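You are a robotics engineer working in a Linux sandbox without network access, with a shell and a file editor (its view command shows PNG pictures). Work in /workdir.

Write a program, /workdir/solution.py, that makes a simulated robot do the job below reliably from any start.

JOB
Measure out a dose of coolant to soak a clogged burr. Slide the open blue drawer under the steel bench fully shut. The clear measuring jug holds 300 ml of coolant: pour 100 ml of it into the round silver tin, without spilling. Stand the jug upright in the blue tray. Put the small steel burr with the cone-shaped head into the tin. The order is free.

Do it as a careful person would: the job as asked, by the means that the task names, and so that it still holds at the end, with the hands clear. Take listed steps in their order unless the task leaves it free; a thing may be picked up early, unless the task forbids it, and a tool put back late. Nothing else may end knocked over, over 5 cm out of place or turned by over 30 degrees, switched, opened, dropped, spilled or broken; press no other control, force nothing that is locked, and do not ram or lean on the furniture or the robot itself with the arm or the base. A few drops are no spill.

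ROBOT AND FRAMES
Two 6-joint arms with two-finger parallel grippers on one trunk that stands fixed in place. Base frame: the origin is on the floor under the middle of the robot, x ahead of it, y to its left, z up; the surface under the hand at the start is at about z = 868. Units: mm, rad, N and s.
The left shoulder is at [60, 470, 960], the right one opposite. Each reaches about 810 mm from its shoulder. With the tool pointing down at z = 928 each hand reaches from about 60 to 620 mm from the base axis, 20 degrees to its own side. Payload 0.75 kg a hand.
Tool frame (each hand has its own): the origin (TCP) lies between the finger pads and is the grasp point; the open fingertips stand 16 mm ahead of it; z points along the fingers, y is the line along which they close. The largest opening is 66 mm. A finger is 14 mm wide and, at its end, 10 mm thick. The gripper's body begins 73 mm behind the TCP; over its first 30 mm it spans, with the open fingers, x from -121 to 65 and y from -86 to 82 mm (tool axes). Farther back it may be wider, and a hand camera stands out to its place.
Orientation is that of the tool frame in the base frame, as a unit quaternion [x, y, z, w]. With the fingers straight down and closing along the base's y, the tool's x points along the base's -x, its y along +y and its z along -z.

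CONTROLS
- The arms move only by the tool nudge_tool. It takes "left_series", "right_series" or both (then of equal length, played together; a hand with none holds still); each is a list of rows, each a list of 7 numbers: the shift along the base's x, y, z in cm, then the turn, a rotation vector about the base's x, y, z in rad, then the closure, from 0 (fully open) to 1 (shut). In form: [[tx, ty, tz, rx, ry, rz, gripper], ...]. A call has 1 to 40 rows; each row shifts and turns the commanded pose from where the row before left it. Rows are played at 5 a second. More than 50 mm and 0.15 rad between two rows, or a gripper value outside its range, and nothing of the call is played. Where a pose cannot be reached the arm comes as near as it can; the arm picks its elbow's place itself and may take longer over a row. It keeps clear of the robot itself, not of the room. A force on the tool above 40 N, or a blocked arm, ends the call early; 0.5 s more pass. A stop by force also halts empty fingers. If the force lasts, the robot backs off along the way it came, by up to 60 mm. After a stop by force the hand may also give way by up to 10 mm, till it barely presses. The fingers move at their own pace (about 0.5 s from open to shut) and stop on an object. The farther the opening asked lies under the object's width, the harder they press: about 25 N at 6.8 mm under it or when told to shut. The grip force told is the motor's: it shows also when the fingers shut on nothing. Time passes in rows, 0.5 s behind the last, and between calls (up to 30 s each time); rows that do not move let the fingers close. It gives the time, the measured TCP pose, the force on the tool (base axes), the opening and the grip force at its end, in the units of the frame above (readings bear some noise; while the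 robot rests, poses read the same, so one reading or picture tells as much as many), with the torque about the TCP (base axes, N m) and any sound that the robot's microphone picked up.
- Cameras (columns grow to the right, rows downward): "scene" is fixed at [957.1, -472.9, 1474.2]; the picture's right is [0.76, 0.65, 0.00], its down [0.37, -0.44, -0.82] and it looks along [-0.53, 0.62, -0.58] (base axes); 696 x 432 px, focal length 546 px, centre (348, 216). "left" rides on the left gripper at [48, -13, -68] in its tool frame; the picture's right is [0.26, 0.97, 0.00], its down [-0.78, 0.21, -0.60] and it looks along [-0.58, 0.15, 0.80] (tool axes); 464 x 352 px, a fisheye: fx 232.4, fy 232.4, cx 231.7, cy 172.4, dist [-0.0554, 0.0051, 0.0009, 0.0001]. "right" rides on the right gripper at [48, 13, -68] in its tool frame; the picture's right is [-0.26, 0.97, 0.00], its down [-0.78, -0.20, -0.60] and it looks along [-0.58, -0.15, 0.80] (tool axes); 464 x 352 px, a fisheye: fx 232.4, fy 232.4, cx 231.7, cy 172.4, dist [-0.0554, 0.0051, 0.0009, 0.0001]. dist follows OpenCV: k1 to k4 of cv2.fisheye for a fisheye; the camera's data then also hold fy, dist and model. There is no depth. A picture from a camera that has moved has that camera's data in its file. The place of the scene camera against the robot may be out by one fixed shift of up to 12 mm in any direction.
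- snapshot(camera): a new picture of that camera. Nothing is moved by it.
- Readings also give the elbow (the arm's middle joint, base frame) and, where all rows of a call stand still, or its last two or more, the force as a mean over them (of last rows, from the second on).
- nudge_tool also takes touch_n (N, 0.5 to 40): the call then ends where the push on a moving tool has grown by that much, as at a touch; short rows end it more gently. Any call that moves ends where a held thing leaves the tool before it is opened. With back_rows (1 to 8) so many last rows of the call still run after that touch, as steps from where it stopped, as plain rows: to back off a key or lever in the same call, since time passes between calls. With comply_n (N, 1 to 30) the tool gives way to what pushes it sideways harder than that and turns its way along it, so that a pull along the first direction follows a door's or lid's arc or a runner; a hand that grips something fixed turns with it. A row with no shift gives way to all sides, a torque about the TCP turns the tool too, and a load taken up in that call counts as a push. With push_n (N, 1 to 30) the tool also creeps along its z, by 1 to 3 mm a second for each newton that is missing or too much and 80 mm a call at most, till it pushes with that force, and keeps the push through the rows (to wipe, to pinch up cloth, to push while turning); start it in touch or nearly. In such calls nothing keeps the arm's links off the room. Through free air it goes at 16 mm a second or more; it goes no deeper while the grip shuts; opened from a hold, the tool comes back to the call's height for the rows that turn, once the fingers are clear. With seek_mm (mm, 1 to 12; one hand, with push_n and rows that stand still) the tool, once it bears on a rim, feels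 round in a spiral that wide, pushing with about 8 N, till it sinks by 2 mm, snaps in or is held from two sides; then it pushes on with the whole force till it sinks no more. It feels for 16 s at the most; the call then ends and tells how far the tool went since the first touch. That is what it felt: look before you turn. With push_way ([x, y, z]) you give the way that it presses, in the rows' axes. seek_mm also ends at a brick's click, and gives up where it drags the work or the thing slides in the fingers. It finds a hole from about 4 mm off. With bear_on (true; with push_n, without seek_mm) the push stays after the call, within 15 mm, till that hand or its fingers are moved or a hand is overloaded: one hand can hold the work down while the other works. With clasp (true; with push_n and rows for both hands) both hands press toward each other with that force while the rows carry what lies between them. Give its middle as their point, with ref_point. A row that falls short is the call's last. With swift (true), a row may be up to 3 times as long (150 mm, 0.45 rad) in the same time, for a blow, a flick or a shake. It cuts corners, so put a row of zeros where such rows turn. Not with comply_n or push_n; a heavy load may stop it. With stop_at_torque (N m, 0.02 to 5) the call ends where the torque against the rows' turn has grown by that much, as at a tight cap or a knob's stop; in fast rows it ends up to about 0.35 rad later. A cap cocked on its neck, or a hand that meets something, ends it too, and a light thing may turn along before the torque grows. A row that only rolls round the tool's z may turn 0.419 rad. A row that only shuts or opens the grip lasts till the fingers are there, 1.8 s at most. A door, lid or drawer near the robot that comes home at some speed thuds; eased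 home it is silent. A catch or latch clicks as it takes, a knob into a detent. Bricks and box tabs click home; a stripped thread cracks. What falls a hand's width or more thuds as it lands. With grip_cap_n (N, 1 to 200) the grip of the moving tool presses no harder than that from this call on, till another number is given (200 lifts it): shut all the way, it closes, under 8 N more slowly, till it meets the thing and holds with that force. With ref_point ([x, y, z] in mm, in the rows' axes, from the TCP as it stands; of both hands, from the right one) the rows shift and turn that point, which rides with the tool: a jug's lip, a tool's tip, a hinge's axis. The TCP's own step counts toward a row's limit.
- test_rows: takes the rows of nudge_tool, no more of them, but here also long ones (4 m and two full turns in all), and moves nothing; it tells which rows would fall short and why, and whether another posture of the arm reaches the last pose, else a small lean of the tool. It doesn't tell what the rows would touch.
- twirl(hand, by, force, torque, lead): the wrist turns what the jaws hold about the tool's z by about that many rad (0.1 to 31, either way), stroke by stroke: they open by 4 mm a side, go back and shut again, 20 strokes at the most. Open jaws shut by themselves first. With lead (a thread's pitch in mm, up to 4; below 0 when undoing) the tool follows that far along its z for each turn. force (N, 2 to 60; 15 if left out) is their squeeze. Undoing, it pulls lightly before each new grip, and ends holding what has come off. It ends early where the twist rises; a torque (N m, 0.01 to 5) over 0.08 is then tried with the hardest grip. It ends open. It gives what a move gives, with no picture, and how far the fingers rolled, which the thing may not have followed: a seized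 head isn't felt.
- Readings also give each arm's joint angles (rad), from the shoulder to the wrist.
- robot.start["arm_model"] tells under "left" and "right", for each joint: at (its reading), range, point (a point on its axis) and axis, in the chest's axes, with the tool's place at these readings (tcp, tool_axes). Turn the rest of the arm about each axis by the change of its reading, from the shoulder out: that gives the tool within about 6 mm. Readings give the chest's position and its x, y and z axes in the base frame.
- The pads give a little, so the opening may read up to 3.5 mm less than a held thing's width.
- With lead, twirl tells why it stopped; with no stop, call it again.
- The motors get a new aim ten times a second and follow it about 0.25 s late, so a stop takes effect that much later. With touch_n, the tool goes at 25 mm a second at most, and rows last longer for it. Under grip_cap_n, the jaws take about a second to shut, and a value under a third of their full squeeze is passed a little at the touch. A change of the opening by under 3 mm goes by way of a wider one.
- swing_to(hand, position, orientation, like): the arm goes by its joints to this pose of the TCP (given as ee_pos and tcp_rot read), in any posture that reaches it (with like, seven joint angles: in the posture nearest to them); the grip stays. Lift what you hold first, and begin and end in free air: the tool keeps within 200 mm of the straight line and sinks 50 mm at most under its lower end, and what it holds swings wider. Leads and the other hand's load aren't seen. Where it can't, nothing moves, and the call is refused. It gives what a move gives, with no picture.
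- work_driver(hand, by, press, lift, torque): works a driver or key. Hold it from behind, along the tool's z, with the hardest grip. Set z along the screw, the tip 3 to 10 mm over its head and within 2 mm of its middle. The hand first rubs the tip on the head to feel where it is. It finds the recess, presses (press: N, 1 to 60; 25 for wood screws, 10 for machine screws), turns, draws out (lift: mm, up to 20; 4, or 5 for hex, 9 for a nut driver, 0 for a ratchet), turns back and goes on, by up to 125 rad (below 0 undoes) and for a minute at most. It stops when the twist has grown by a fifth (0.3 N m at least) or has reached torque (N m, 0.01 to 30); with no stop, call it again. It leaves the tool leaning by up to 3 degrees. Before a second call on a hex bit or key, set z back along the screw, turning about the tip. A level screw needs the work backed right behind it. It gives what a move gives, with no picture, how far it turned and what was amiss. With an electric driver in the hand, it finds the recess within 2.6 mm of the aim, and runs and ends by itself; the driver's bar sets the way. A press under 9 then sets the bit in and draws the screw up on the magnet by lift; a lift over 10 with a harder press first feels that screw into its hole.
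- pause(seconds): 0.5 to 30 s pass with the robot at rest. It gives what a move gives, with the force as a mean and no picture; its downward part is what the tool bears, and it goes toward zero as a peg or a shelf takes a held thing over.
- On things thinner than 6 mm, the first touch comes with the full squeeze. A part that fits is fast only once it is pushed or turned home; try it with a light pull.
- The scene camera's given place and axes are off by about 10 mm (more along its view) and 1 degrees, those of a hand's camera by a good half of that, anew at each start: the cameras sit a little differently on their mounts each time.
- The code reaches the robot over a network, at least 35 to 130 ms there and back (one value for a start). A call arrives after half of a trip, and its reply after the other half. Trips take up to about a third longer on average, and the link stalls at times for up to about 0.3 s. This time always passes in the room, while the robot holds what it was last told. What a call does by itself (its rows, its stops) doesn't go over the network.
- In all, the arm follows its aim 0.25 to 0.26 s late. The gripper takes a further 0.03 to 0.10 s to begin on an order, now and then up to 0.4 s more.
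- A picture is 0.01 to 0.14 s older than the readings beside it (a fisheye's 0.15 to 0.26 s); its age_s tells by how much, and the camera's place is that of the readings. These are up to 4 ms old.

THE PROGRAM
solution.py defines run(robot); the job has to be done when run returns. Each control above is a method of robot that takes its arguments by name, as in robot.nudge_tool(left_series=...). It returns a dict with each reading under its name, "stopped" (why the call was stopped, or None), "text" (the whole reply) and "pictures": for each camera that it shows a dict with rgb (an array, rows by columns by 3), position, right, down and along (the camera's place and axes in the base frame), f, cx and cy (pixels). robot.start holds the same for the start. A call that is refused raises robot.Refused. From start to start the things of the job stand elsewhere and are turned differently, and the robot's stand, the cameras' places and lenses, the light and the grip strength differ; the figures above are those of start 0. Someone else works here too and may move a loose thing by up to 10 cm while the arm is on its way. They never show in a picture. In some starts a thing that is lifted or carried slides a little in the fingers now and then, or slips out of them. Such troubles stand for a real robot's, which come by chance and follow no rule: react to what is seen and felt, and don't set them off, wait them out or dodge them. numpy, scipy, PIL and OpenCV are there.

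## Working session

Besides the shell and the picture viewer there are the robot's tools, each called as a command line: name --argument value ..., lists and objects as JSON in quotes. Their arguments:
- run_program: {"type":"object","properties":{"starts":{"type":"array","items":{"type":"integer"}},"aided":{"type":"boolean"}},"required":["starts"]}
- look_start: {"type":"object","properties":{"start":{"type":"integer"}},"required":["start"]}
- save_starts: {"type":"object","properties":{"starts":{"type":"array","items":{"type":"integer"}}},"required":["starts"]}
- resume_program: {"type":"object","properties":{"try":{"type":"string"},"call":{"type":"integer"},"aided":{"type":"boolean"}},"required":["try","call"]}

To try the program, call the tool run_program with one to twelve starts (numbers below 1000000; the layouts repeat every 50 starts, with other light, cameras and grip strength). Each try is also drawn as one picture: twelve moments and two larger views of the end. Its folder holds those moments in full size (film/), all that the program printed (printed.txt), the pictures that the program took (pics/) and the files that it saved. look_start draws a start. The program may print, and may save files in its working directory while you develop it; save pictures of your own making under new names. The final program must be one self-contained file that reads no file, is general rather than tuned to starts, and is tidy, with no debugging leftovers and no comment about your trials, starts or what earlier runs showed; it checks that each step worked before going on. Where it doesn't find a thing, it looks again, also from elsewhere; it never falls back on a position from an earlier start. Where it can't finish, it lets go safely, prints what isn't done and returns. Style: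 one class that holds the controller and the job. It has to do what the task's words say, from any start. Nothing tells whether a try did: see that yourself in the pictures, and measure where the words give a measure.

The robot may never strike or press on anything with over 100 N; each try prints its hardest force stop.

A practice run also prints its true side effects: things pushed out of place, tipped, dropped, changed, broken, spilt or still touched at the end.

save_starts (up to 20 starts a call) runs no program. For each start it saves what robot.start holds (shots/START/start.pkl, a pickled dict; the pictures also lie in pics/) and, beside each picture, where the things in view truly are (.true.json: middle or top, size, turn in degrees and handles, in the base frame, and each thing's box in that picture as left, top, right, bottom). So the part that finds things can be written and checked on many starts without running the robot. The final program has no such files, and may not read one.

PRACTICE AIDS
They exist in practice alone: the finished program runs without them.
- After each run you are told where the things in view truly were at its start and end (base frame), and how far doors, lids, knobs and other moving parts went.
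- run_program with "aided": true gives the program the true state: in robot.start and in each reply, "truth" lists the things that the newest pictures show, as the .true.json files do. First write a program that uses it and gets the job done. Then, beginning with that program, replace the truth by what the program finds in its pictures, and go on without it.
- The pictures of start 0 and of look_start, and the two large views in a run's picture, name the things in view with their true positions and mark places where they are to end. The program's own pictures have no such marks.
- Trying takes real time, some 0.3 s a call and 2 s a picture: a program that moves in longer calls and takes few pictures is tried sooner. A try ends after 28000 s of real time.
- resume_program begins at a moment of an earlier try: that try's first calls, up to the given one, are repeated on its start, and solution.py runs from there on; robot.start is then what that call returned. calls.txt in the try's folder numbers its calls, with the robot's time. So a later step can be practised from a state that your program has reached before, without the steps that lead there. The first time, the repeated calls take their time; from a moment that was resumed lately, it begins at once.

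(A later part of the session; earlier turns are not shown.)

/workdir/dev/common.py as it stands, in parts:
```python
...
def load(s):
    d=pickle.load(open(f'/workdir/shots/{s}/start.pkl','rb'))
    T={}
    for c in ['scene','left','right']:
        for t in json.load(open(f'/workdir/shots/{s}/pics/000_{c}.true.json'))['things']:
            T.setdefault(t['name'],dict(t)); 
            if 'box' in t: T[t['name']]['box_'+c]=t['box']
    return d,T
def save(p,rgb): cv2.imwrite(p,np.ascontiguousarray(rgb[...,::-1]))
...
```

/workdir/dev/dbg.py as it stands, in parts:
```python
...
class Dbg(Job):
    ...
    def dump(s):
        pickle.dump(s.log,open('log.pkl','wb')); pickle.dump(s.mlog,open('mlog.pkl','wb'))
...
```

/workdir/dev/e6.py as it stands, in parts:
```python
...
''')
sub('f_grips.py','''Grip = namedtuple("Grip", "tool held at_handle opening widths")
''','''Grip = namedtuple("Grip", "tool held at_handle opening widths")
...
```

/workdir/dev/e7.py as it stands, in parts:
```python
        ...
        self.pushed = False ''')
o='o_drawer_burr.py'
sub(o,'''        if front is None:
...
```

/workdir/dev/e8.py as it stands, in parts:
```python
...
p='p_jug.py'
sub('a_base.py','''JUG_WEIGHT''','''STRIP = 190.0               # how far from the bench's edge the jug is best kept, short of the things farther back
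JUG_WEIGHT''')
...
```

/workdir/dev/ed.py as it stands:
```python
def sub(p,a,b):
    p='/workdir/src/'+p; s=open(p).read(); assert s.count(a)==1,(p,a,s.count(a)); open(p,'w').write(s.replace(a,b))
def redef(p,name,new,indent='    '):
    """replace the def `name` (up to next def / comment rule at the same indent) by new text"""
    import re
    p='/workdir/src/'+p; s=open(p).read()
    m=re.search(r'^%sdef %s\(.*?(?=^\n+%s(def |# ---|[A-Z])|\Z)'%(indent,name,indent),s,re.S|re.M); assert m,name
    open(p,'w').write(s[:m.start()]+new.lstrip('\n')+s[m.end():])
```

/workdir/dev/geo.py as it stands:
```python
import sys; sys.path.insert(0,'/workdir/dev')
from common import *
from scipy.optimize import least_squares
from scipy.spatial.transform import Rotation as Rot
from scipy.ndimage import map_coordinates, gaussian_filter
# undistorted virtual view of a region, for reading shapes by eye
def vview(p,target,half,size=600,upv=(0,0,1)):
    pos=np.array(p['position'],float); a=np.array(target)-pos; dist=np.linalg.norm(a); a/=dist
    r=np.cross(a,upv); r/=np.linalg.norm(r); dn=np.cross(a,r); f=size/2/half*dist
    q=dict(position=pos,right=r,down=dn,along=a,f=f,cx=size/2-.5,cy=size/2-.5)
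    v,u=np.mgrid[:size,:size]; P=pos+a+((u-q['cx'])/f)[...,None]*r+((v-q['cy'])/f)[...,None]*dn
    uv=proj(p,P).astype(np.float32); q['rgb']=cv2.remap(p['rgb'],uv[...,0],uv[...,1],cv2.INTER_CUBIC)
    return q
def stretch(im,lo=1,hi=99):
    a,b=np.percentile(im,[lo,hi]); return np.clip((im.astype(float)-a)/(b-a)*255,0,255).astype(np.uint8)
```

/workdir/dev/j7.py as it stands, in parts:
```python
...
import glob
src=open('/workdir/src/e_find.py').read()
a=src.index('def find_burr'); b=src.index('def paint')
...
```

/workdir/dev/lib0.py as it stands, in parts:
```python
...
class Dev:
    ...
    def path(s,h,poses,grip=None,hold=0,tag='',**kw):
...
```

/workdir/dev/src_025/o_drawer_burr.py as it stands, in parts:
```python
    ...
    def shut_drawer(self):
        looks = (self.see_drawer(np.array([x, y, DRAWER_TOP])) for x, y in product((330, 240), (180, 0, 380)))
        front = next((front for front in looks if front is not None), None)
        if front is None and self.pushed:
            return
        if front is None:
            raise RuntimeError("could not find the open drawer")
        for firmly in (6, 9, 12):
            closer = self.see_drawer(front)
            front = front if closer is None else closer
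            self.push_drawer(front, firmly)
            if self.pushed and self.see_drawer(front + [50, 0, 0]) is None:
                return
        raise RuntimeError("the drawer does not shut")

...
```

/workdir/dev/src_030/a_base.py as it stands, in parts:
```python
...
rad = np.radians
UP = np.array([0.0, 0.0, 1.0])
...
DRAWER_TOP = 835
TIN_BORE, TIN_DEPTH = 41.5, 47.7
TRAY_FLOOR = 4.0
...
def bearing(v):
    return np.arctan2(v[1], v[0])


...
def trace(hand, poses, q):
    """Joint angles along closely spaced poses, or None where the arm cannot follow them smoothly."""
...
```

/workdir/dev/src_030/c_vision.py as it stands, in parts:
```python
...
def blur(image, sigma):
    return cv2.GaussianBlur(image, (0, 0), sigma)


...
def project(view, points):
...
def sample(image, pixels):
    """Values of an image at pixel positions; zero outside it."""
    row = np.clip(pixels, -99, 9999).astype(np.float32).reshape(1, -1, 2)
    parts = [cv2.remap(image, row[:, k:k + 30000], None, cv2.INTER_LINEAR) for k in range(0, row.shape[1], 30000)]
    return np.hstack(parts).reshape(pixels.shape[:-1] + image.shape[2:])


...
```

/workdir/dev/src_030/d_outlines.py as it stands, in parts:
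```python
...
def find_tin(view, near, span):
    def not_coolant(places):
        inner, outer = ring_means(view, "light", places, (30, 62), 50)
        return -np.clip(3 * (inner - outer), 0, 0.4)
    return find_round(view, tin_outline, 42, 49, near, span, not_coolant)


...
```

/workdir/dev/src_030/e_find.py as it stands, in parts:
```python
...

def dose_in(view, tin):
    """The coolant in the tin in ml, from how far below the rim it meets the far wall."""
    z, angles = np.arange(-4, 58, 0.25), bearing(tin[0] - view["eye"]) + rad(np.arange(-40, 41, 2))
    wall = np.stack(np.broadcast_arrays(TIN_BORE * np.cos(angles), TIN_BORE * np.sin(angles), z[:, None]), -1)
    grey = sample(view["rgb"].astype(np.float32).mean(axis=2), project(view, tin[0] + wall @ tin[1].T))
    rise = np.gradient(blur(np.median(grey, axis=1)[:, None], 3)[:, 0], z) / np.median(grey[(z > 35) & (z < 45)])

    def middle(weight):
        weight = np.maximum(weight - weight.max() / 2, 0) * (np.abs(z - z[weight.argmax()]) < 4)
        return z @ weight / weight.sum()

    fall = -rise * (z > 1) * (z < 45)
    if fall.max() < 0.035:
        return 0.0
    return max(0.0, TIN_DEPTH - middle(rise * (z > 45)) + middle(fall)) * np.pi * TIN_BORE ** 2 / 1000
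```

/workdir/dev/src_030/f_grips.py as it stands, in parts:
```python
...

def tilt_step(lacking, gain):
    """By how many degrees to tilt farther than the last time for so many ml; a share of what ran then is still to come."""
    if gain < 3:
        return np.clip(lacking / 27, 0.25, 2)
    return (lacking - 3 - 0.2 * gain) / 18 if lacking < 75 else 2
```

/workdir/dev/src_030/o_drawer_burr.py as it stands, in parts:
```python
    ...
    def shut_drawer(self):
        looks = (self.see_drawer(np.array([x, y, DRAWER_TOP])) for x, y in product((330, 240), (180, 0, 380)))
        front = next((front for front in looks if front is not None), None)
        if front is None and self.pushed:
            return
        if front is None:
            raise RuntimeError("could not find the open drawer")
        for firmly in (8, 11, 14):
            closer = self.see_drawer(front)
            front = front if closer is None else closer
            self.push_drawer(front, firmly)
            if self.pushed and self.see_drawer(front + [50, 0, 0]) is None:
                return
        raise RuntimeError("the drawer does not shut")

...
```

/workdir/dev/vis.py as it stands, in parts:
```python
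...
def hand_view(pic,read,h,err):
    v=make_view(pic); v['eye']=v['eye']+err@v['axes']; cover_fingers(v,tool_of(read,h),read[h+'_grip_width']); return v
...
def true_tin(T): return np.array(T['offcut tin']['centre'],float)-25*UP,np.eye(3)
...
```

```bash
cd /workdir; awk '/> instalments/,/< instalments/' runs/032_start22/trace.txt | sed -E 's/\[\(\[.*tilt[0-9.]+\)\] ->/->/; s/est \[[^]]*\]//; s/b=.*F=/F=/' | cut -c1-210
```

```text
 98 171.6 > instalments [1.75,0.07,([ 496. -216.  877.] yaw0 tilt0.4)]
 99 175.9 < tip [1.75,0.07,0,48,60] -> None 
102 177.4 < gauge -> 0.00 sc=0.62 slid d=[ 2.5 -0.4 -0.8] r=[ 0.2  2.6 -0.1]  ([ 524. -379.  949.] yaw-86 tilt47.7) w=21.7 F=[25.8, 4.9, 3.7] TRUE [514.0, -335.0, 1008.0] y-87.0 t47 f892.0
103 177.4 < see_hold [] -> False sc=0.74 slid d=[ 2.5 -0.4 -0.8] r=[ 0.2  2.6 -0.1]  ([ 524. -379.  949.] yaw-86 tilt47.7) w=21.7 F=[25.8, 4.9, 3.7] TRUE [514.0, -335.0, 1008.0] y-87.0 t47 f892.0
104 179.5 < tip [1.75,0.07,48,50.28,25] -> None 
105 179.5 < see_hold [] -> False sc=0.73 slid d=[ 2.5 -0.4 -0.8] r=[ 0.2  2.6 -0.1]  ([ 522. -384.  948.] yaw-85 tilt50.6) w=21.7 F=[1.4, -1.3, -12.1] TRUE [512.0, -337.0, 1005.0] y-87.0 t50 f889.0
106 181.2 < tip [1.75,0.07,50.28,52.28,25] -> None 
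107 181.2 < see_hold [] -> False sc=0.72 slid d=[ 2.5 -0.4 -0.8] r=[ 0.2  2.6 -0.1]  ([ 523. -384.  950.] yaw-86 tilt52.5) w=21.7 F=[-1.6, -1.9, -8.0] TRUE [513.0, -335.0, 1005.0] y-87.0 t52 f890.0
108 183.0 < tip [1.75,0.07,52.28,54.28,25] -> None 
109 183.0 < see_hold [] -> False sc=0.73 slid d=[ 2.5 -0.4 -0.8] r=[ 0.2  2.6 -0.1]  ([ 521. -384.  948.] yaw-86 tilt54.8) w=21.7 F=[-15.4, -3.5, -9.4] TRUE [512.0, -332.0, 1002.0] y-87.0 t54 f887.0
110 184.8 < tip [1.75,0.07,54.28,56.28,25] -> None 
111 184.8 < see_hold [] -> False sc=0.74 slid d=[ 2.5 -0.4 -0.8] r=[ 0.2  2.6 -0.1]  ([ 523. -383.  950.] yaw-86 tilt56.7) w=21.7 F=[-13.7, -5.3, -12.0] TRUE [512.0, -330.0, 1001.0] y-87.0 t56 f886.0
113 189.5 < tip [1.75,0.07,56.28,50.28,30] -> None 
115 191.5 < gauge -> 0.00 sc=0.74 slid d=[ 2.5 -0.4 -0.8] r=[ 0.2  2.6 -0.1]  ([ 522. -381.  950.] yaw-86 tilt50.4) w=21.7 F=[9.4, 3.0, -6.1] TRUE [513.0, -334.0, 1007.0] y-87.0 t50 f891.0
116 191.5 < see_hold [] -> False sc=0.72 slid d=[ 2.5 -0.4 -0.8] r=[ 0.2  2.6 -0.1]  ([ 522. -381.  950.] yaw-86 tilt50.4) w=21.7 F=[9.4, 3.0, -6.1] TRUE [513.0, -334.0, 1007.0] y-87.0 t50 f891.0
117 193.1 < tip [1.75,0.07,50.28,52.28,25] -> None 
118 193.1 < see_hold [] -> False sc=0.72 slid d=[ 2.5 -0.4 -0.8] r=[ 0.2  2.6 -0.1]  ([ 522. -383.  947.] yaw-86 tilt52.5) w=21.7 F=[-18.4, -5.5, -12.8] TRUE [513.0, -334.0, 1002.0] y-87.0 t52 f887.0
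119 194.6 < tip [1.75,0.07,52.28,54.28,25] -> None 
120 194.6 < see_hold [] -> False sc=0.73 slid d=[ 2.5 -0.4 -0.8] r=[ 0.2  2.6 -0.1]  ([ 522. -383.  948.] yaw-86 tilt54.8) w=21.7 F=[-15.2, -5.5, -15.0] TRUE [512.0, -332.0, 1002.0] y-87.0 t54 f886.0
121 196.1 < tip [1.75,0.07,54.28,56.28,25] -> None 
122 196.1 < see_hold [] -> False sc=0.74 slid d=[ 2.5 -0.4 -0.8] r=[ 0.2  2.6 -0.1]  ([ 521. -383.  951.] yaw-86 tilt56.6) w=21.7 F=[-19.0, -6.9, -14.5] TRUE [511.0, -330.0, 1002.0] y-87.0 t56 f887.0
123 197.8 < tip [1.75,0.07,56.28,58.28,25] -> None 
124 197.8 < see_hold [] -> False sc=0.72 slid d=[ 2.5 -0.4 -0.8] r=[ 0.2  2.6 -0.1]  ([ 522. -382.  951.] yaw-87 tilt58.7) w=21.7 F=[-16.2, -6.0, -11.1] TRUE [512.0, -327.0, 1000.0] y-88.0 t58 f886.0
126 202.5 < tip [1.75,0.07,58.28,52.28,30] -> None 
128 204.6 < gauge -> 0.00 sc=0.72 slid d=[ 2.5 -0.4 -0.8] r=[ 0.2  2.6 -0.1]  ([ 523. -382.  951.] yaw-87 tilt52.2) w=21.7 F=[14.1, 4.3, -2.5] TRUE [513.0, -333.0, 1007.0] y-88.0 t52 f890.0
129 204.6 < see_hold [] -> False sc=0.73 slid d=[ 2.5 -0.4 -0.8] r=[ 0.2  2.6 -0.1]  ([ 523. -382.  951.] yaw-87 tilt52.2) w=21.7 F=[14.1, 4.3, -2.5] TRUE [513.0, -333.0, 1007.0] y-88.0 t52 f890.0
130 206.2 < tip [1.75,0.07,52.28,54.28,25] -> None 
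131 206.2 < see_hold [] -> False sc=0.73 slid d=[ 2.5 -0.4 -0.8] r=[ 0.2  2.6 -0.1]  ([ 521. -383.  948.] yaw-86 tilt54.5) w=21.7 F=[-22.7, -6.8, -14.7] TRUE [512.0, -333.0, 1002.0] y-87.0 t54 f887.0
132 207.9 < tip [1.75,0.07,54.28,56.28,25] -> None 
133 207.9 < see_hold [] -> False sc=0.74 slid d=[ 2.5 -0.4 -0.8] r=[ 0.2  2.6 -0.1]  ([ 522. -384.  950.] yaw-86 tilt56.9) w=21.7 F=[-5.1, -0.8, -7.9] TRUE [512.0, -330.0, 1001.0] y-87.0 t56 f886.0
134 209.4 < tip [1.75,0.07,56.28,58.28,25] -> None 
135 209.4 < see_hold [] -> False sc=0.73 slid d=[ 2.5 -0.4 -0.8] r=[ 0.2  2.6 -0.1]  ([ 522. -383.  953.] yaw-87 tilt58.8) w=21.7 F=[-14.4, -6.2, -14.3] TRUE [511.0, -328.0, 1002.0] y-88.0 t58 f887.0
136 211.0 < tip [1.75,0.07,58.28,60.28,25] -> None 
137 211.0 < see_hold [] -> False sc=0.69 slid d=[ 2.5 -0.4 -0.8] r=[ 0.2  2.6 -0.1]  ([ 521. -382.  953.] yaw-87 tilt61.0) w=21.7 F=[-22.7, -8.3, -14.9] TRUE [510.0, -325.0, 1001.0] y-88.0 t60 f886.0
139 215.5 < tip [1.75,0.07,60.28,54.28,30] -> None 
141 217.6 < gauge -> 0.00 sc=0.69 slid d=[ 2.5 -0.4 -0.8] r=[ 0.2  2.6 -0.1]  ([ 523. -382.  952.] yaw-87 tilt54.6) w=21.7 F=[23.3, 6.6, 2.3] TRUE [512.0, -331.0, 1005.0] y-88.0 t54 f889.0
142 217.6 < see_hold [] -> False sc=0.73 slid d=[ 2.5 -0.4 -0.8] r=[ 0.2  2.6 -0.1]  ([ 523. -382.  952.] yaw-87 tilt54.6) w=21.7 F=[23.3, 6.6, 2.3] TRUE [512.0, -331.0, 1005.0] y-88.0 t54 f889.0
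143 219.1 < tip [1.75,0.07,54.28,56.28,25] -> None 
144 219.1 < see_hold [] -> False sc=0.74 slid d=[ 2.5 -0.4 -0.8] r=[ 0.2  2.6 -0.1]  ([ 522. -383.  950.] yaw-86 tilt56.8) w=21.7 F=[-20.8, -5.3, -14.7] TRUE [512.0, -330.0, 1002.0] y-87.0 t56 f887.0
145 220.6 < tip [1.75,0.07,56.28,58.28,25] -> None 
146 220.6 < see_hold [] -> False sc=0.73 slid d=[ 2.5 -0.4 -0.8] r=[ 0.2  2.6 -0.1]  ([ 523. -383.  954.] yaw-87 tilt58.9) w=21.7 F=[-16.3, -6.0, -14.1] TRUE [512.0, -328.0, 1004.0] y-88.0 t58 f889.0
147 222.1 < tip [1.75,0.07,58.28,60.28,25] -> None 
148 222.1 < see_hold [] -> False sc=0.70 slid d=[ 2.5 -0.4 -0.8] r=[ 0.2  2.6 -0.1]  ([ 522. -382.  955.] yaw-87 tilt60.6) w=21.7 F=[-21.3, -8.0, -13.1] TRUE [511.0, -325.0, 1003.0] y-89.0 t60 f888.0
149 223.5 < tip [1.75,0.07,60.28,62.28,25] -> None 
150 223.5 < see_hold [] -> False sc=0.69 slid d=[ 2.5 -0.4 -0.8] r=[ 0.2  2.6 -0.1]  ([ 522. -382.  960.] yaw-88 tilt62.9) w=21.7 F=[-22.4, -8.9, -14.3] TRUE [511.0, -324.0, 1005.0] y-89.0 t62 f892.0
152 227.9 < tip [1.75,0.07,62.28,56.28,30] -> None 
154 230.0 < gauge -> 39.09 sc=0.69 slid d=[ 2.5 -0.4 -0.8] r=[ 0.2  2.6 -0.1]  ([ 523. -380.  954.] yaw-87 tilt56.7) w=21.7 F=[22.1, 6.6, 3.0] TRUE [512.0, -328.0, 1006.0] y-88.0 t56 f890.0
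155 230.0 < see_hold [] -> False sc=0.73 slid d=[ 2.5 -0.4 -0.8] r=[ 0.2  2.6 -0.1]  ([ 523. -380.  954.] yaw-87 tilt56.7) w=21.7 F=[22.1, 6.6, 3.0] TRUE [512.0, -328.0, 1006.0] y-88.0 t56 f890.0
156 231.8 < tip [1.75,0.07,56.28,59.06,25] -> None 
157 231.8 < see_hold [] -> False sc=0.72 slid d=[ 2.5 -0.4 -0.8] r=[ 0.2  2.6 -0.1]  ([ 522. -381.  953.] yaw-87 tilt59.6) w=21.7 F=[-21.8, -8.6, -13.6] TRUE [511.0, -326.0, 1001.0] y-88.0 t59 f887.0
158 233.4 < tip [1.75,0.07,59.06,61.06,25] -> None 
159 233.4 < see_hold [] -> False sc=0.68 slid d=[ 2.5 -0.4 -0.8] r=[ 0.2  2.6 -0.1]  ([ 522. -382.  957.] yaw-87 tilt61.7) w=21.7 F=[-19.2, -7.5, -13.0] TRUE [511.0, -325.0, 1004.0] y-88.0 t61 f890.0
160 234.8 < tip [1.75,0.07,61.06,63.06,25] -> None 
161 234.8 < see_hold [] -> False sc=0.68 slid d=[ 2.5 -0.4 -0.8] r=[ 0.2  2.6 -0.1]  ([ 522. -383.  963.] yaw-87 tilt63.7) w=21.7 F=[-22.0, -8.6, -14.2] TRUE [510.0, -324.0, 1007.0] y-89.0 t63 f894.0
162 236.3 < tip [1.75,0.07,63.06,65.06,25] -> None 
163 236.3 < see_hold [] -> False sc=0.67 slid d=[ 2.5 -0.4 -0.8] r=[ 0.2  2.6 -0.1]  ([ 521. -383.  968.] yaw-88 tilt65.8) w=21.7 F=[-20.5, -9.0, -14.3] TRUE [510.0, -323.0, 1011.0] y-90.0 t65 f898.0
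165 240.8 < tip [1.75,0.07,65.06,59.06,30] -> None 
169 242.8 < gauge -> 94.65 sc=0.67 slid d=[ 2.5 -0.4 -0.8] r=[ 0.2  2.6 -0.1]  ([ 522. -379.  956.] yaw-88 tilt59.1) w=21.7 F=[22.2, 7.9, 3.8] TRUE [511.0, -325.0, 1005.0] y-89.0 t59 f890.0
170 242.8 < see_hold [] -> False sc=0.72 slid d=[ 2.5 -0.4 -0.8] r=[ 0.2  2.6 -0.1]  ([ 522. -379.  956.] yaw-88 tilt59.1) w=21.7 F=[22.2, 7.9, 3.8] TRUE [511.0, -325.0, 1005.0] y-89.0 t59 f890.0
171 244.6 < tip [1.75,0.07,59.06,60.58,25] -> None 
172 244.6 < see_hold [] -> False sc=0.71 slid d=[ 2.5 -0.4 -0.8] r=[ 0.2  2.6 -0.1]  ([ 522. -382.  957.] yaw-88 tilt61.1) w=21.5 F=[-22.5, -7.3, -13.7] TRUE [511.0, -326.0, 1004.0] y-89.0 t61 f889.0
173 246.1 < tip [1.75,0.07,60.58,62.58,25] -> None 
174 246.1 < see_hold [] -> False sc=0.69 slid d=[ 2.5 -0.4 -0.8] r=[ 0.2  2.6 -0.1]  ([ 522. -383.  962.] yaw-88 tilt63.2) w=21.5 F=[-21.3, -10.0, -14.3] TRUE [511.0, -325.0, 1007.0] y-89.0 t63 f894.0
175 247.8 < tip [1.75,0.07,62.58,64.58,25] -> None 
176 247.8 < see_hold [] -> False sc=0.67 slid d=[ 2.5 -0.4 -0.8] r=[ 0.2  2.6 -0.1]  ([ 522. -383.  968.] yaw-88 tilt65.2) w=21.5 F=[-21.9, -10.4, -14.7] TRUE [510.0, -323.0, 1011.0] y-89.0 t65 f898.0
178 252.3 < tip [1.75,0.07,64.58,58.58,30] -> None 
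180 254.3 < gauge -> 0.00 sc=0.67 slid d=[ 2.5 -0.4 -0.8] r=[ 0.2  2.6 -0.1]  ([ 522. -380.  956.] yaw-88 tilt58.9) w=21.5 F=[21.5, 7.8, 3.9] TRUE [511.0, -325.0, 1005.0] y-89.0 t58 f890.0
181 254.3 < see_hold [] -> False sc=0.73 slid d=[ 2.5 -0.4 -0.8] r=[ 0.2  2.6 -0.1]  ([ 522. -380.  956.] yaw-88 tilt58.9) w=21.5 F=[21.5, 7.8, 3.9] TRUE [511.0, -325.0, 1005.0] y-89.0 t58 f890.0
182 255.8 < tip [1.75,0.07,58.58,60.58,25] -> None 
183 255.8 < see_hold [] -> False sc=0.71 slid d=[ 2.5 -0.4 -0.8] r=[ 0.2  2.6 -0.1]  ([ 521. -383.  955.] yaw-87 tilt61.1) w=21.5 F=[-22.3, -8.6, -13.7] TRUE [510.0, -326.0, 1003.0] y-88.0 t61 f889.0
184 257.4 < tip [1.75,0.07,60.58,62.58,25] -> None 
185 257.4 < see_hold [] -> False sc=0.69 slid d=[ 2.5 -0.4 -0.8] r=[ 0.2  2.6 -0.1]  ([ 522. -383.  961.] yaw-87 tilt63.1) w=21.5 F=[-22.1, -8.2, -13.7] TRUE [510.0, -324.0, 1006.0] y-89.0 t63 f893.0
186 258.9 < tip [1.75,0.07,62.58,64.58,25] -> None 
187 258.9 < see_hold [] -> False sc=0.67 slid d=[ 2.5 -0.4 -0.8] r=[ 0.2  2.6 -0.1]  ([ 522. -383.  966.] yaw-88 tilt65.1) w=21.5 F=[-21.6, -9.4, -14.6] TRUE [511.0, -323.0, 1009.0] y-89.0 t65 f896.0
188 260.6 < tip [1.75,0.07,64.58,66.58,25] -> None 
189 260.6 < see_hold [] -> False sc=0.68 slid d=[ 2.5 -0.4 -0.8] r=[ 0.2  2.6 -0.1]  ([ 522. -383.  973.] yaw-89 tilt67.3) w=21.5 F=[-22.3, -10.7, -15.1] TRUE [510.0, -322.0, 1014.0] y-90.0 t67 f902.0
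191 265.1 < tip [1.75,0.07,66.58,60.58,30] -> None 
195 267.1 < gauge -> 125.43 sc=0.68 slid d=[ 2.5 -0.4 -0.8] r=[ 0.2  2.6 -0.1]  ([ 523. -380.  960.] yaw-89 tilt60.9) w=21.5 F=[20.5, 7.9, 4.0] TRUE [512.0, -323.0, 1007.0] y-90.0 t60 f892.0
196 267.1 < see_hold [] -> False sc=0.70 slid d=[ 2.5 -0.4 -0.8] r=[ 0.2  2.6 -0.1]  ([ 523. -380.  960.] yaw-89 tilt60.9) w=21.5 F=[20.5, 7.9, 4.0] TRUE [512.0, -323.0, 1007.0] y-90.0 t60 f892.0
197 273.1 < tip [1.75,0.07,56.58,0,60] -> None 
197 273.1 < instalments  -> None 
```

```bash
cd /workdir; cat dev/i3.py; python dev/i3.py 031; python dev/i3.py 032; python dev/i3.py 029
```

```text
import glob,re,numpy as np,sys
rows=[]
for r in sorted(glob.glob('/workdir/runs/029_*/trace.txt')+glob.glob('/workdir/runs/03*_*/trace.txt')):
    seq=[]; peak=None; cur=None; sl=0
    for l in open(r):
        if '> instalments' in l: cur=[]; seq.append(cur); peak=None
        m=re.search(r'< tip \[[^,]*,([^,]*),([^,]*),([^,]*),25\]',l)
        if m: peak=float(m.group(3))
        m=re.search(r'< gauge .*-> ([\d.]+) ',l)
        if m and peak is not None and cur is not None: cur.append([peak,float(m.group(1)),sl]); peak=None; sl=0
        if '< see_hold [] -> True' in l and cur is not None: sl=1
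        if '< instalments' in l or '! instalments' in l: cur=None; peak=None
    for c in seq:
        if len(sys.argv)>1 and sys.argv[1] in r: print(r[14:-10],' '.join('%.1f:%.0f%s'%(p,d,'*' if s else '') for p,d,s in c))
        for a,b,c_ in zip(c,c[1:],c[2:]):
            if not(b[2] or c_[2]) and b[1]>3: rows.append((c_[1]-b[1],b[1]-a[1],c_[0]-b[0],b[1]))
R=np.array(rows); print(len(R))
for name,m in (('all',R[:,0]>-99),('late',R[:,3]>70),('big',(R[:,3]>25)&(R[:,3]<70))):
    A=np.c_[R[m,1],R[m,2],np.ones(m.sum())]; x=np.linalg.lstsq(A,R[m,0],rcond=None)[0]; print(name,x.round(2),np.std(A@x-R[m,0]).round(1),m.sum())
031_start10 56.6:0 58.6:1 60.6:35 63.6:97
031_start107 56.3:0 58.3:0 60.3:14 62.3:62 63.7:87 63.9:103
031_start22 54.3:0* 54.8:0* 56.8:0 58.8:0 60.8:38 63.6:94 63.2:105
031_start35 56.3:0 58.3:0 60.3:31 63.6:99
031_start51 54.0:0* 54.5:0 56.5:0 58.5:0 60.5:42 63.1:96
031_start52 56.6:0 58.6:0 60.6:24 62.6:67 63.7:95
031_start53 56.6:0 52.6:0* 57.1:0 59.1:4 61.1:44 63.5:96
031_start54 56.3:0 58.3:0 60.3:0 62.3:45 64.7:96
031_start55 56.0:0 58.0:0 60.0:9 62.0:51 64.1:92 64.0:100
031_start8 57.7:0* 57.7:0* 58.2:0 60.2:0 62.2:20 64.2:62 65.7:93 65.5:103
49
all [-0.11 18.74  7.6 ] 13.8 49
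late [ 0.43 79.14 -3.54] 25.4 12
big [-0.22 17.49 15.57] 2.4 25
032_start1 56.0:0* 58.0:0 60.0:7 62.0:42 64.7:97
032_start22 56.3:0 58.3:0 60.3:0 62.3:39 65.1:95 64.6:0 66.6:125
032_start7 56.3:0 58.3:0 60.3:0 62.3:34 65.4:99
49
all [-0.11 18.74  7.6 ] 13.8 49
late [ 0.43 79.14 -3.54] 25.4 12
big [-0.22 17.49 15.57] 2.4 25
029_start107 50.3:0* 54.8:0 56.8:0 58.8:1 60.8:46 63.1:88 63.1:104
029_start22 56.8:0 58.8:0 60.8:6 62.8:49 65.0:90 65.0:99
029_start25 56.6:0 58.6:0 60.6:17 62.6:60 64.1:98
029_start30 56.8:0 58.8:2 60.8:17 62.8:65 64.1:93 64.0:98
029_start31 56.6:0 58.6:0 60.6:2 62.6:51 64.6:91 64.4:100
029_start34 56.0:0* 58.0:0 60.0:0 62.0:26 65.7:102
029_start35 56.3:0 58.3:0 60.3:32 63.5:100
029_start38 56.6:0 58.6:0 60.6:0 62.6:29 66.0:97
029_start39 57.1:0* 59.1:6 61.1:33 64.4:100
029_start58 56.8:0 58.8:0 60.8:27 64.4:94 63.8:97
029_start70 56.8:0* 58.8:0 60.8:7 62.8:59 64.4:91 64.4:101
029_start74 56.6:0 58.6:0 60.6:10 62.6:50 64.7:94 64.4:100
49
all [-0.11 18.74  7.6 ] 13.8 49
late [ 0.43 79.14 -3.54] 25.4 12
big [-0.22 17.49 15.57] 2.4 25
```

```bash
cd /workdir/dev; cat > k1.py <<'EOF'
from vis import *
import glob,re,sys
# collect gauge pictures: (run,n,reading,view,tin pose)
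out=[]
for r in sorted(glob.glob('/workdir/runs/02[789]_*')+glob.glob('/workdir/runs/03[12]_*')):
    if not os.path.exists(r+'/log.pkl'): continue
    L=pickle.load(open(r+'/log.pkl','rb')); tr=open(r+'/trace.txt').read()
    G=[(int(n),None if v=='None' else float(v)) for n,v in re.findall(r'^ *(\d+) .*< gauge .*?-> (\S+)',tr,re.M)]
    byn={e['n']:e for e in L}
    for n,val in G:
        k=n
        while k in byn and byn[k]['cam']=='left' and k>n-3:
            e=byn[k]; k-=1
            v=hand_view(e['pic'],e['read'],'left',e['mount']['left']); N=true_tin(e['T'])
            p,s=find_tin(v,N[0],45)
            if s<0.4: continue
            out.append(dict(run=r[14:],n=e['n'],gn=n,val=val,pic=e['pic'],eye=v['eye'],axes=v['axes'],tin=p,score=s))
            if (val or 0)<80: break
pickle.dump(out,open('k1.pkl','wb')); print(len(out))
EOF
python k1.py; ls -la k1.pkl; nproc
```

```text
642
-rw-r--r-- 1 agent agent 315131723 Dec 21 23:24 k1.pkl
2
```

```bash
cd /workdir/dev; cat > k2.py <<'EOF'
from vis import *
D=pickle.load(open('k1.pkl','rb'))
def profile(d):
    view=dict(d['pic'],eye=d['eye'],axes=d['axes']); tin=d['tin']
    z, angles = np.arange(-4, 58, 0.25), bearing(tin[0] - view["eye"]) + rad(np.arange(-40, 41, 2))
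    wall = np.stack(np.broadcast_arrays(TIN_BORE * np.cos(angles), TIN_BORE * np.sin(angles), z[:, None]), -1)
    rgb=sample(view["rgb"].astype(np.float32), project(view, tin[0] + wall @ tin[1].T)); grey=rgb.mean(2)
    rise = np.gradient(blur(np.median(grey, axis=1)[:, None], 3)[:, 0], z) / np.median(grey[(z > 35) & (z < 45)])
    fall = -rise * (z > 1) * (z < 45)
    return view,z,rgb,rise,fall
if __name__=='__main__':
    runs={}
    for d in D:
        view,z,rgb,rise,fall=profile(d); runs.setdefault(d['run'],[]).append('%s/%.0f@%.0f'%('N' if d['val'] is None else '%.0f'%dose_in(view,d['tin']),1000*fall.max(),z[fall.argmax()]))
    for r,v in runs.items(): print(r[:3]+r[9:],' '.join(v))
EOF
python k2.py
```

```text
02710 0/31@1 0/16@45 0/19@45 0/21@45 0/18@45 0/18@45 0/16@45 0/15@45 27/169@7 28/199@7 71/233@15 70/234@15 89/208@18 89/211@18 89/213@18 90/237@18 90/238@18 91/236@19 102/245@21 102/244@21 103/249@21
027107 0/34@1 0/20@1 0/3@1 0/4@31 0/110@2 2/111@2 37/129@10 38/130@10 78/125@17 79/125@17 78/127@17 78/128@17 78/128@17 78/124@17 144/167@30 144/165@30 144/162@30
02712 0/6@1 0/4@44 0/6@44 0/4@45 0/82@1 0/91@1 42/184@10 42/183@11 78/185@17 79/180@17 78/182@17 77/191@16 77/191@16 77/188@16 97/183@20 97/183@20 97/180@20
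02715 0/17@1 0/6@45 0/17@1 0/21@1 0/11@1 0/6@44 15/186@5 16/181@5 64/194@14 64/195@14 87/187@18 87/186@18 88/186@18 86/189@18 85/188@18 85/193@18 101/206@20 101/210@20 101/206@20
02716 0/29@1 0/2@44 0/2@32 0/1@30 0/0@-4 0/1@1 6/103@3 5/71@1 47/139@10 46/142@10 83/147@18 82/143@17 81/154@17 82/153@17 82/148@17 81/153@17 92/156@19 92/153@19 91/153@19
02717 0/46@1 0/38@2 0/9@1 0/17@1 0/6@32 0/8@36 30/162@8 21/160@6 76/153@17 73/149@16 73/146@16 74/153@16 74/151@16 74/152@16 96/169@20 96/169@20 96/173@20
02718 0/24@1 0/15@1 4/69@2 4/55@4 0/28@2 0/25@1 4/49@4 0/25@1 0/39@3 0/46@2 1/48@3 21/134@6 22/138@6 23/141@7 24/149@7 21/131@7 21/135@6 49/139@12 48/136@12 81/158@17 80/155@17 81/155@17 81/151@17 81/149@17 81/148@17 96/162@20 96/158@20 96/159@20
02720 0/12@1 0/13@45 0/11@45 0/14@45 0/11@45 0/13@45 10/135@4 9/160@4 53/162@12 52/161@12 86/200@18 86/201@18 86/206@18 85/172@18 86/206@18 86/199@18 101/233@20 101/231@21 101/225@21
02755 0/19@1 0/10@1 0/7@44 0/9@44 0/8@44 0/7@44 0/13@45 0/13@45 0/69@1 0/76@1 32/163@8 30/157@7 75/171@16 76/182@16 97/202@20 96/203@20 96/205@20
02757 0/28@1 0/17@45 0/13@45 0/14@45 0/9@45 0/9@45 22/168@6 13/142@4 61/164@13 60/170@13 88/185@18 88/177@18 89/180@19 88/182@18 89/184@19 89/180@19 105/209@22 104/209@21 105/207@22
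0276 0/39@1 0/16@1 0/11@1 0/18@1 0/25@1 0/20@1 18/168@6 19/169@6 69/195@16 70/193@16 94/209@20 93/208@20 93/213@20 93/207@19 93/204@20 93/212@20 97/218@20 96/211@20 97/222@20
0278 0/61@1 0/38@1 0/47@1 0/58@1 0/39@1 0/15@1 28/208@8 28/215@7 74/247@16 74/249@16 75/253@16 74/243@16 89/219@19 90/217@19 89/215@19 92/226@20 91/228@20 91/225@20 102/230@21 102/234@21 103/238@21
02821 0/50@1 0/4@45 0/2@45 0/7@44 24/174@6 90/167@19 90/167@19 90/165@19 103/170@21 104/170@21 104/171@21
02822 0/42@1 0/13@1 0/10@44 0/5@44 14/144@6 50/152@11 96/176@20 96/176@20 96/173@20
02823 0/10@2 0/4@44 0/3@44 0/27@1 9/157@4 55/190@12 86/221@18 86/217@18 86/224@18 99/211@21 99/210@21 100/209@21
02825 0/21@1 0/6@32 0/5@29 0/110@1 9/131@4 52/113@12 95/110@20 94/108@20 95/112@20
02826 0/26@1 0/17@1 0/16@1 0/12@45 16/211@4 86/222@18 86/224@18 86/223@18 101/258@20 100/249@20 100/254@20
02827 0/27@2 0/5@43 0/6@1 0/16@1 0/62@1 29/118@8 93/133@20 92/137@20 92/132@20
02828 0/11@1 0/15@1 0/19@1 0/54@1 25/213@6 85/272@18 85/266@18 85/261@18 103/290@21 103/290@21 103/293@21
02829 0/4@45 0/17@1 0/12@1 0/4@1 0/15@1 1/81@2 45/150@11 89/161@18 89/160@18 89/162@19 99/165@21 100/176@21 100/179@21
02830 0/13@2 0/14@1 0/16@1 1/115@2 22/165@7 96/214@20 95/212@20 96/209@20
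02831 0/30@1 0/12@45 0/10@45 0/14@45 1/139@1 51/214@12 56/201@12 57/216@12 75/236@16 86/216@18 87/212@18 86/216@18 91/218@19 91/220@19 91/220@19
02832 0/16@1 0/19@2 0/19@2 0/24@1 19/129@6 54/167@12 91/193@19 91/189@19 91/189@19
02833 0/11@1 0/11@44 0/11@28 0/8@44 28/156@7 87/172@18 86/173@18 87/172@18 99/225@20 99/229@20 99/232@20
029107 0/48@2 0/3@32 0/29@1 0/2@42 0/6@1 0/86@1 45/127@11 84/120@18 84/122@18 84/124@18 100/142@21 100/141@21 100/142@21
02922 0/33@1 0/7@45 0/5@45 0/15@1 10/123@4 47/154@11 89/182@19 90/182@19 86/172@18 97/186@20 95/184@20 96/187@20
02925 0/24@1 0/7@45 0/12@45 0/6@45 6/175@3 53/180@12 93/221@19 93/217@19 93/215@19
02930 0/9@44 0/41@1 1/35@2 3/63@2 10/143@4 57/213@13 91/219@19 91/216@19 92/219@19 95/240@20 95/238@20 95/238@20
02931 0/17@1 0/12@45 0/7@45 0/12@45 0/153@2 49/195@11 89/200@18 90/200@18 89/199@18 98/207@20 98/212@20 99/205@20
02934 0/28@1 0/3@1 0/12@1 0/17@1 0/18@1 14/114@5 97/127@20 97/129@21 97/129@20
02935 0/18@1 0/6@45 0/8@45 0/6@44 26/165@7 95/219@19 95/218@19 94/220@19
02938 0/19@1 0/4@45 0/8@45 0/4@45 0/4@45 21/179@6 92/245@19 92/237@19 92/234@19
02939 0/7@45 0/5@45 0/4@45 8/160@4 25/185@7 95/179@20 96/178@20 95/177@20
02958 0/33@1 0/15@1 0/23@2 0/14@1 24/163@7 88/185@18 88/183@18 88/181@18 90/172@19 90/169@19 90/172@19
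02970 0/27@1 0/8@1 0/8@44 0/15@45 2/161@2 54/184@13 88/194@19 89/196@19 89/195@19 97/203@20 97/204@20 97/203@20
02974 0/42@2 0/10@1 0/6@44 0/9@45 2/117@1 48/173@11 88/196@18 89/193@18 89/197@18 95/197@20 96/196@20 95/196@20
03110 0/23@1 0/11@45 0/11@45 2/193@2 35/227@9 93/236@19 93/237@19 92/237@19
031107 0/30@1 0/8@3 0/3@3 0/4@28 11/119@4 56/110@13 81/116@18 81/112@18 81/114@18 99/136@21 99/136@21 98/136@21
03122 0/44@1 0/12@1 0/11@42 0/11@1 0/6@44 1/139@2 35/148@9 88/179@18 89/177@19 88/176@18 100/180@21 99/175@20 99/173@20
03135 0/13@1 0/13@45 0/9@45 0/58@1 30/177@8 93/197@19 93/198@19 93/193@19
03151 0/4@1 0/-0@-4 0/0@31 0/3@1 0/2@44 0/98@1 32/121@8 90/136@19 90/136@19 90/137@19
03152 0/8@45 0/37@1 0/7@45 0/11@45 25/220@7 64/211@14 95/252@20 95/254@20 93/252@19
03153 0/24@1 0/5@44 0/4@32 0/3@32 0/7@44 2/111@2 37/209@9 91/223@19 92/225@19 92/227@19
03154 0/22@1 0/9@45 0/5@45 0/2@45 0/117@1 44/214@10 94/234@19 94/239@19 94/237@20
03155 0/28@1 0/8@45 0/8@44 0/8@44 10/157@4 47/177@11 88/157@18 88/158@18 88/154@18 95/157@20 95/155@20 95/151@20
0318 0/13@45 0/16@1 0/13@1 0/32@3 0/85@1 0/56@1 20/157@6 60/182@13 92/215@19 91/212@19 91/211@19 98/209@20 98/207@20 101/216@21
0321 0/31@1 0/6@44 0/4@32 0/8@44 0/102@2 33/88@8 92/108@20 92/108@20 92/105@20 103/107@21 103/105@21 102/105@21 99/89@20 98/88@20 98/82@20
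03222 0/56@1 0/13@1 0/4@44 0/8@45 4/104@3 29/91@8 89/98@18 89/101@19 89/101@19 0/108@1 123/108@24 123/108@24 123/109@25 122/125@24 125/113@25 124/111@25 118/114@24 118/114@24 121/118@24
0327 0/43@1 0/6@44 0/6@44 0/8@44 0/81@1 32/105@8 94/90@19 93/90@19 93/88@19 96/97@20 97/104@20 98/103@20 96/93@20 93/84@20 92/81@19
```

```bash
cd /workdir/dev; cat > k3.py <<'EOF'
from k2 import *
import sys
sel=[d for d in D if (d['run'],d['gn']) in (('032_start22',180),('032_start22',169),('031_start22',233),('032_start22',115),('031_start22',218),('032_start22',154))]
seen=set(); tiles=[]
for d in sel:
    if (d['run'],d['gn']) in seen: continue
    seen.add((d['run'],d['gn'])); view,z,rgb,rise,fall=profile(d)
    c=project(view,d['tin'][0]+25*UP).astype(int); im=view['rgb'][max(c[1]-55,0):c[1]+55,max(c[0]-55,0):c[0]+55]; im=cv2.resize(im,(300,300),interpolation=cv2.INTER_CUBIC)
    un=cv2.resize(rgb[::-1].astype(np.uint8),(150,248)); pl=np.full((248,150,3),255,np.uint8)
    m=np.median(rgb,axis=1)[::-1]
    for ch,col in enumerate([(255,0,0),(0,160,0),(0,0,255)]): cv2.polylines(pl,[np.c_[m[:,ch]*150/255,np.arange(248)].astype(np.int32)],False,col)
    t=np.vstack([im,np.hstack([un,pl])]); t=np.ascontiguousarray(t); cv2.putText(t,'%s %d %s'%(d['run'],d['n'],d['val']),(3,14),0,0.45,(255,255,0),1); tiles.append(t)
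from PIL import Image
Image.fromarray(np.vstack([np.hstack(tiles[:3]),np.hstack(tiles[3:6])])).save('a.png')
EOF
python k3.py
```

```text
(no output)
```

View /workdir/dev/a.png

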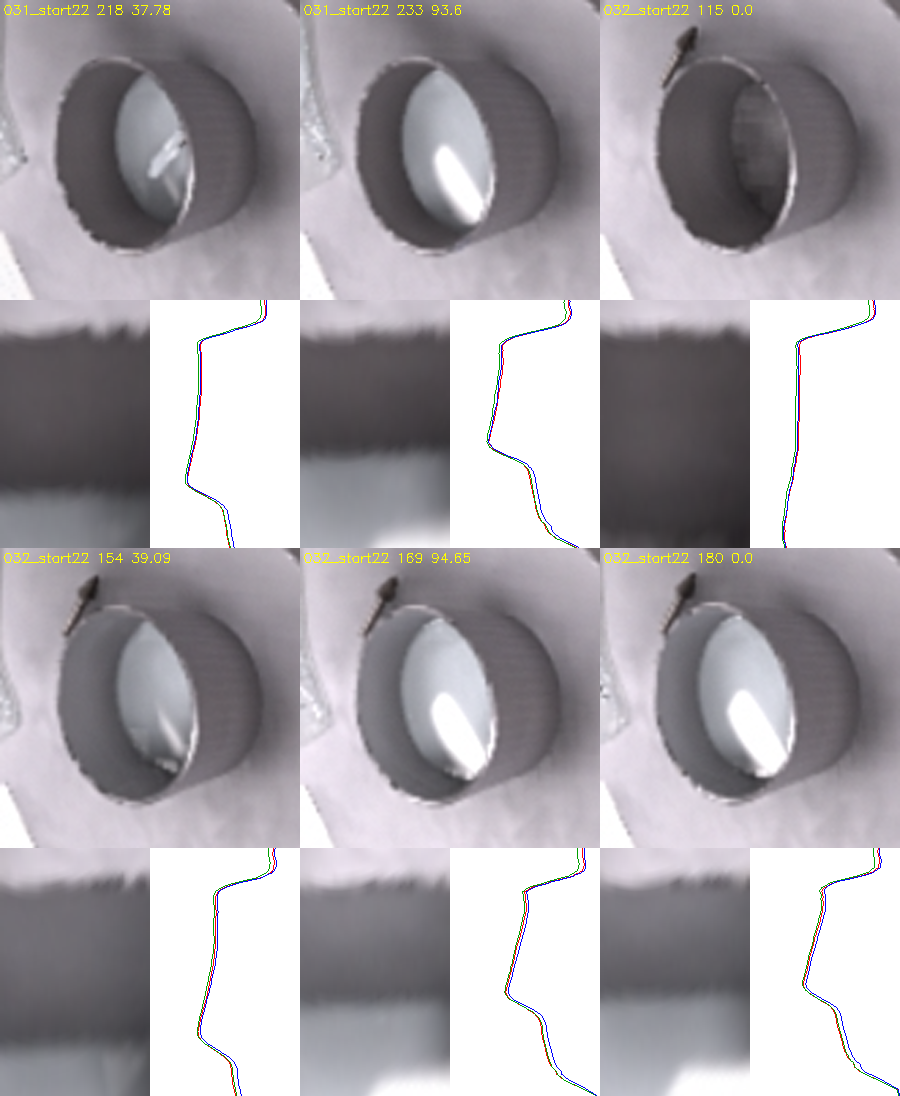

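```bash
cd /workdir/dev; cp -r ../src src_032; cat > e_tmp.py <<'EOF'
from ed import *
sub('a_base.py','TIN_BORE, TIN_DEPTH = 41.5, 47.7','TIN_BORE, TIN_DEPTH = 42.0, 47.8')
redef('e_find.py','dose_in','''def dose_in(view, tin):
    """The coolant in the tin in ml, from how far below the rim the far wall first turns bright; what lies lower is glare."""
    z, angles = np.arange(-4, 58, 0.25), bearing(tin[0] - view["eye"]) + rad(np.arange(-40, 41, 2))
    wall = np.stack(np.broadcast_arrays(TIN_BORE * np.cos(angles), TIN_BORE * np.sin(angles), z[:, None]), -1)
    grey = sample(view["rgb"].astype(np.float32).mean(axis=2), project(view, tin[0] + wall @ tin[1].T))
    rise = np.gradient(blur(np.median(grey, axis=1)[:, None], 3)[:, 0], z) / np.median(grey[(z > 35) & (z < 45)])

    def middle(weight):
        weight = np.maximum(weight - weight.max() / 2, 0) * (np.abs(z - z[weight.argmax()]) < 4)
        return z @ weight / weight.sum()

    fall = -rise * (z > 1) * (z < 43)
    steps = z[fall > max(0.035, fall.max() / 4)]
    if not len(steps):
        return 0.0
    level = TIN_DEPTH - middle(rise * (z > 45)) + middle(fall * (z > steps[-1] - 5))
    return max(0.0, level) * np.pi * TIN_BORE ** 2 / 1000
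''',indent='')
redef('f_grips.py','tilt_step','''def tilt_step(lacking, gain):
    """By how many degrees to tilt farther than the last time for so many ml; a share of what ran then is still to come."""
    if gain < 3:
        return np.clip(lacking / 27, 0.25, 2)
    if lacking < 20:
        return (lacking - 2 - 0.3 * gain) / 26
    return (lacking - 9) / 18 if lacking < 75 else 2
''',indent='')
sub('o_drawer_burr.py','(8, 11, 14)','(6, 9, 12)')
EOF
cat ed.py; python e_tmp.py; cat > k4.py <<'EOF'
from vis import *
D=pickle.load(open('k1.pkl','rb'))
new=dose_in; exec(open('src_032/e_find.py').read().replace('TIN_BORE','41.5').replace('TIN_DEPTH','47.7')); old=dose_in
R=[]
for d in D:
    view=dict(d['pic'],eye=d['eye'],axes=d['axes']); a,b=old(view,d['tin']),new(view,d['tin']); R.append((a,b))
    if abs(b-a*1.03)>2.5: print(d['run'],d['n'],d['val'],round(a,1),round(b,1))
R=np.array(R); m=R[:,0]>85; print((R[m,1]-R[m,0]).mean(),(R[m,1]-R[m,0]).std())
EOF
python k4.py
```

```text
def sub(p,a,b):
    p='/workdir/src/'+p; s=open(p).read(); assert s.count(a)==1,(p,a,s.count(a)); open(p,'w').write(s.replace(a,b))
def redef(p,name,new,indent='    '):
    """replace the def `name` (up to next def / comment rule at the same indent) by new text"""
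    import re
    p='/workdir/src/'+p; s=open(p).read()
    m=re.search(r'^%sdef %s\(.*?(?=^\n+%s(def |# ---|[A-Z])|\Z)'%(indent,name,indent),s,re.S|re.M); assert m,name
    open(p,'w').write(s[:m.start()]+new.lstrip('\n')+s[m.end():])
027_start16 176 11.59 4.8 7.6
027_start16 182 60.69 46.9 51.0
027_start16 191 89.66 81.8 86.8
027_start17 179 32.83 21.2 24.4
027_start18 244 34.66 20.8 24.9
027_start18 246 35.05 21.7 26.1
027_start18 252 33.49 23.4 28.3
027_start18 254 32.85 23.9 27.8
027_start18 260 33.22 21.1 25.8
027_start18 268 56.07 48.6 53.6
027_start18 270 56.88 48.5 54.0
027_start18 278 88.03 81.0 86.0
027_start18 277 88.03 80.0 85.4
027_start18 276 88.03 81.2 86.1
027_start18 282 87.5 81.0 86.6
027_start18 281 87.5 81.2 87.1
027_start18 280 87.5 81.4 87.3
027_start18 288 101.75 96.2 101.8
027_start6 218 22.59 18.5 22.2
027_start6 220 23.37 19.1 23.3
027_start6 226 71.57 69.0 74.1
027_start6 228 73.09 69.7 74.3
028_start27 194 39.38 29.5 36.0
028_start27 202 95.92 92.5 101.1
028_start27 201 95.92 91.9 100.6
028_start27 200 95.92 91.8 100.4
028_start32 142 22.71 18.9 22.4
028_start32 148 61.61 53.6 58.0
029_start34 211 25.81 14.3 17.2
031_start107 199 13.54 11.1 14.5
032_start22 180 0.0 0.0 96.5
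2.978232498712506 0.9180575665996334
```

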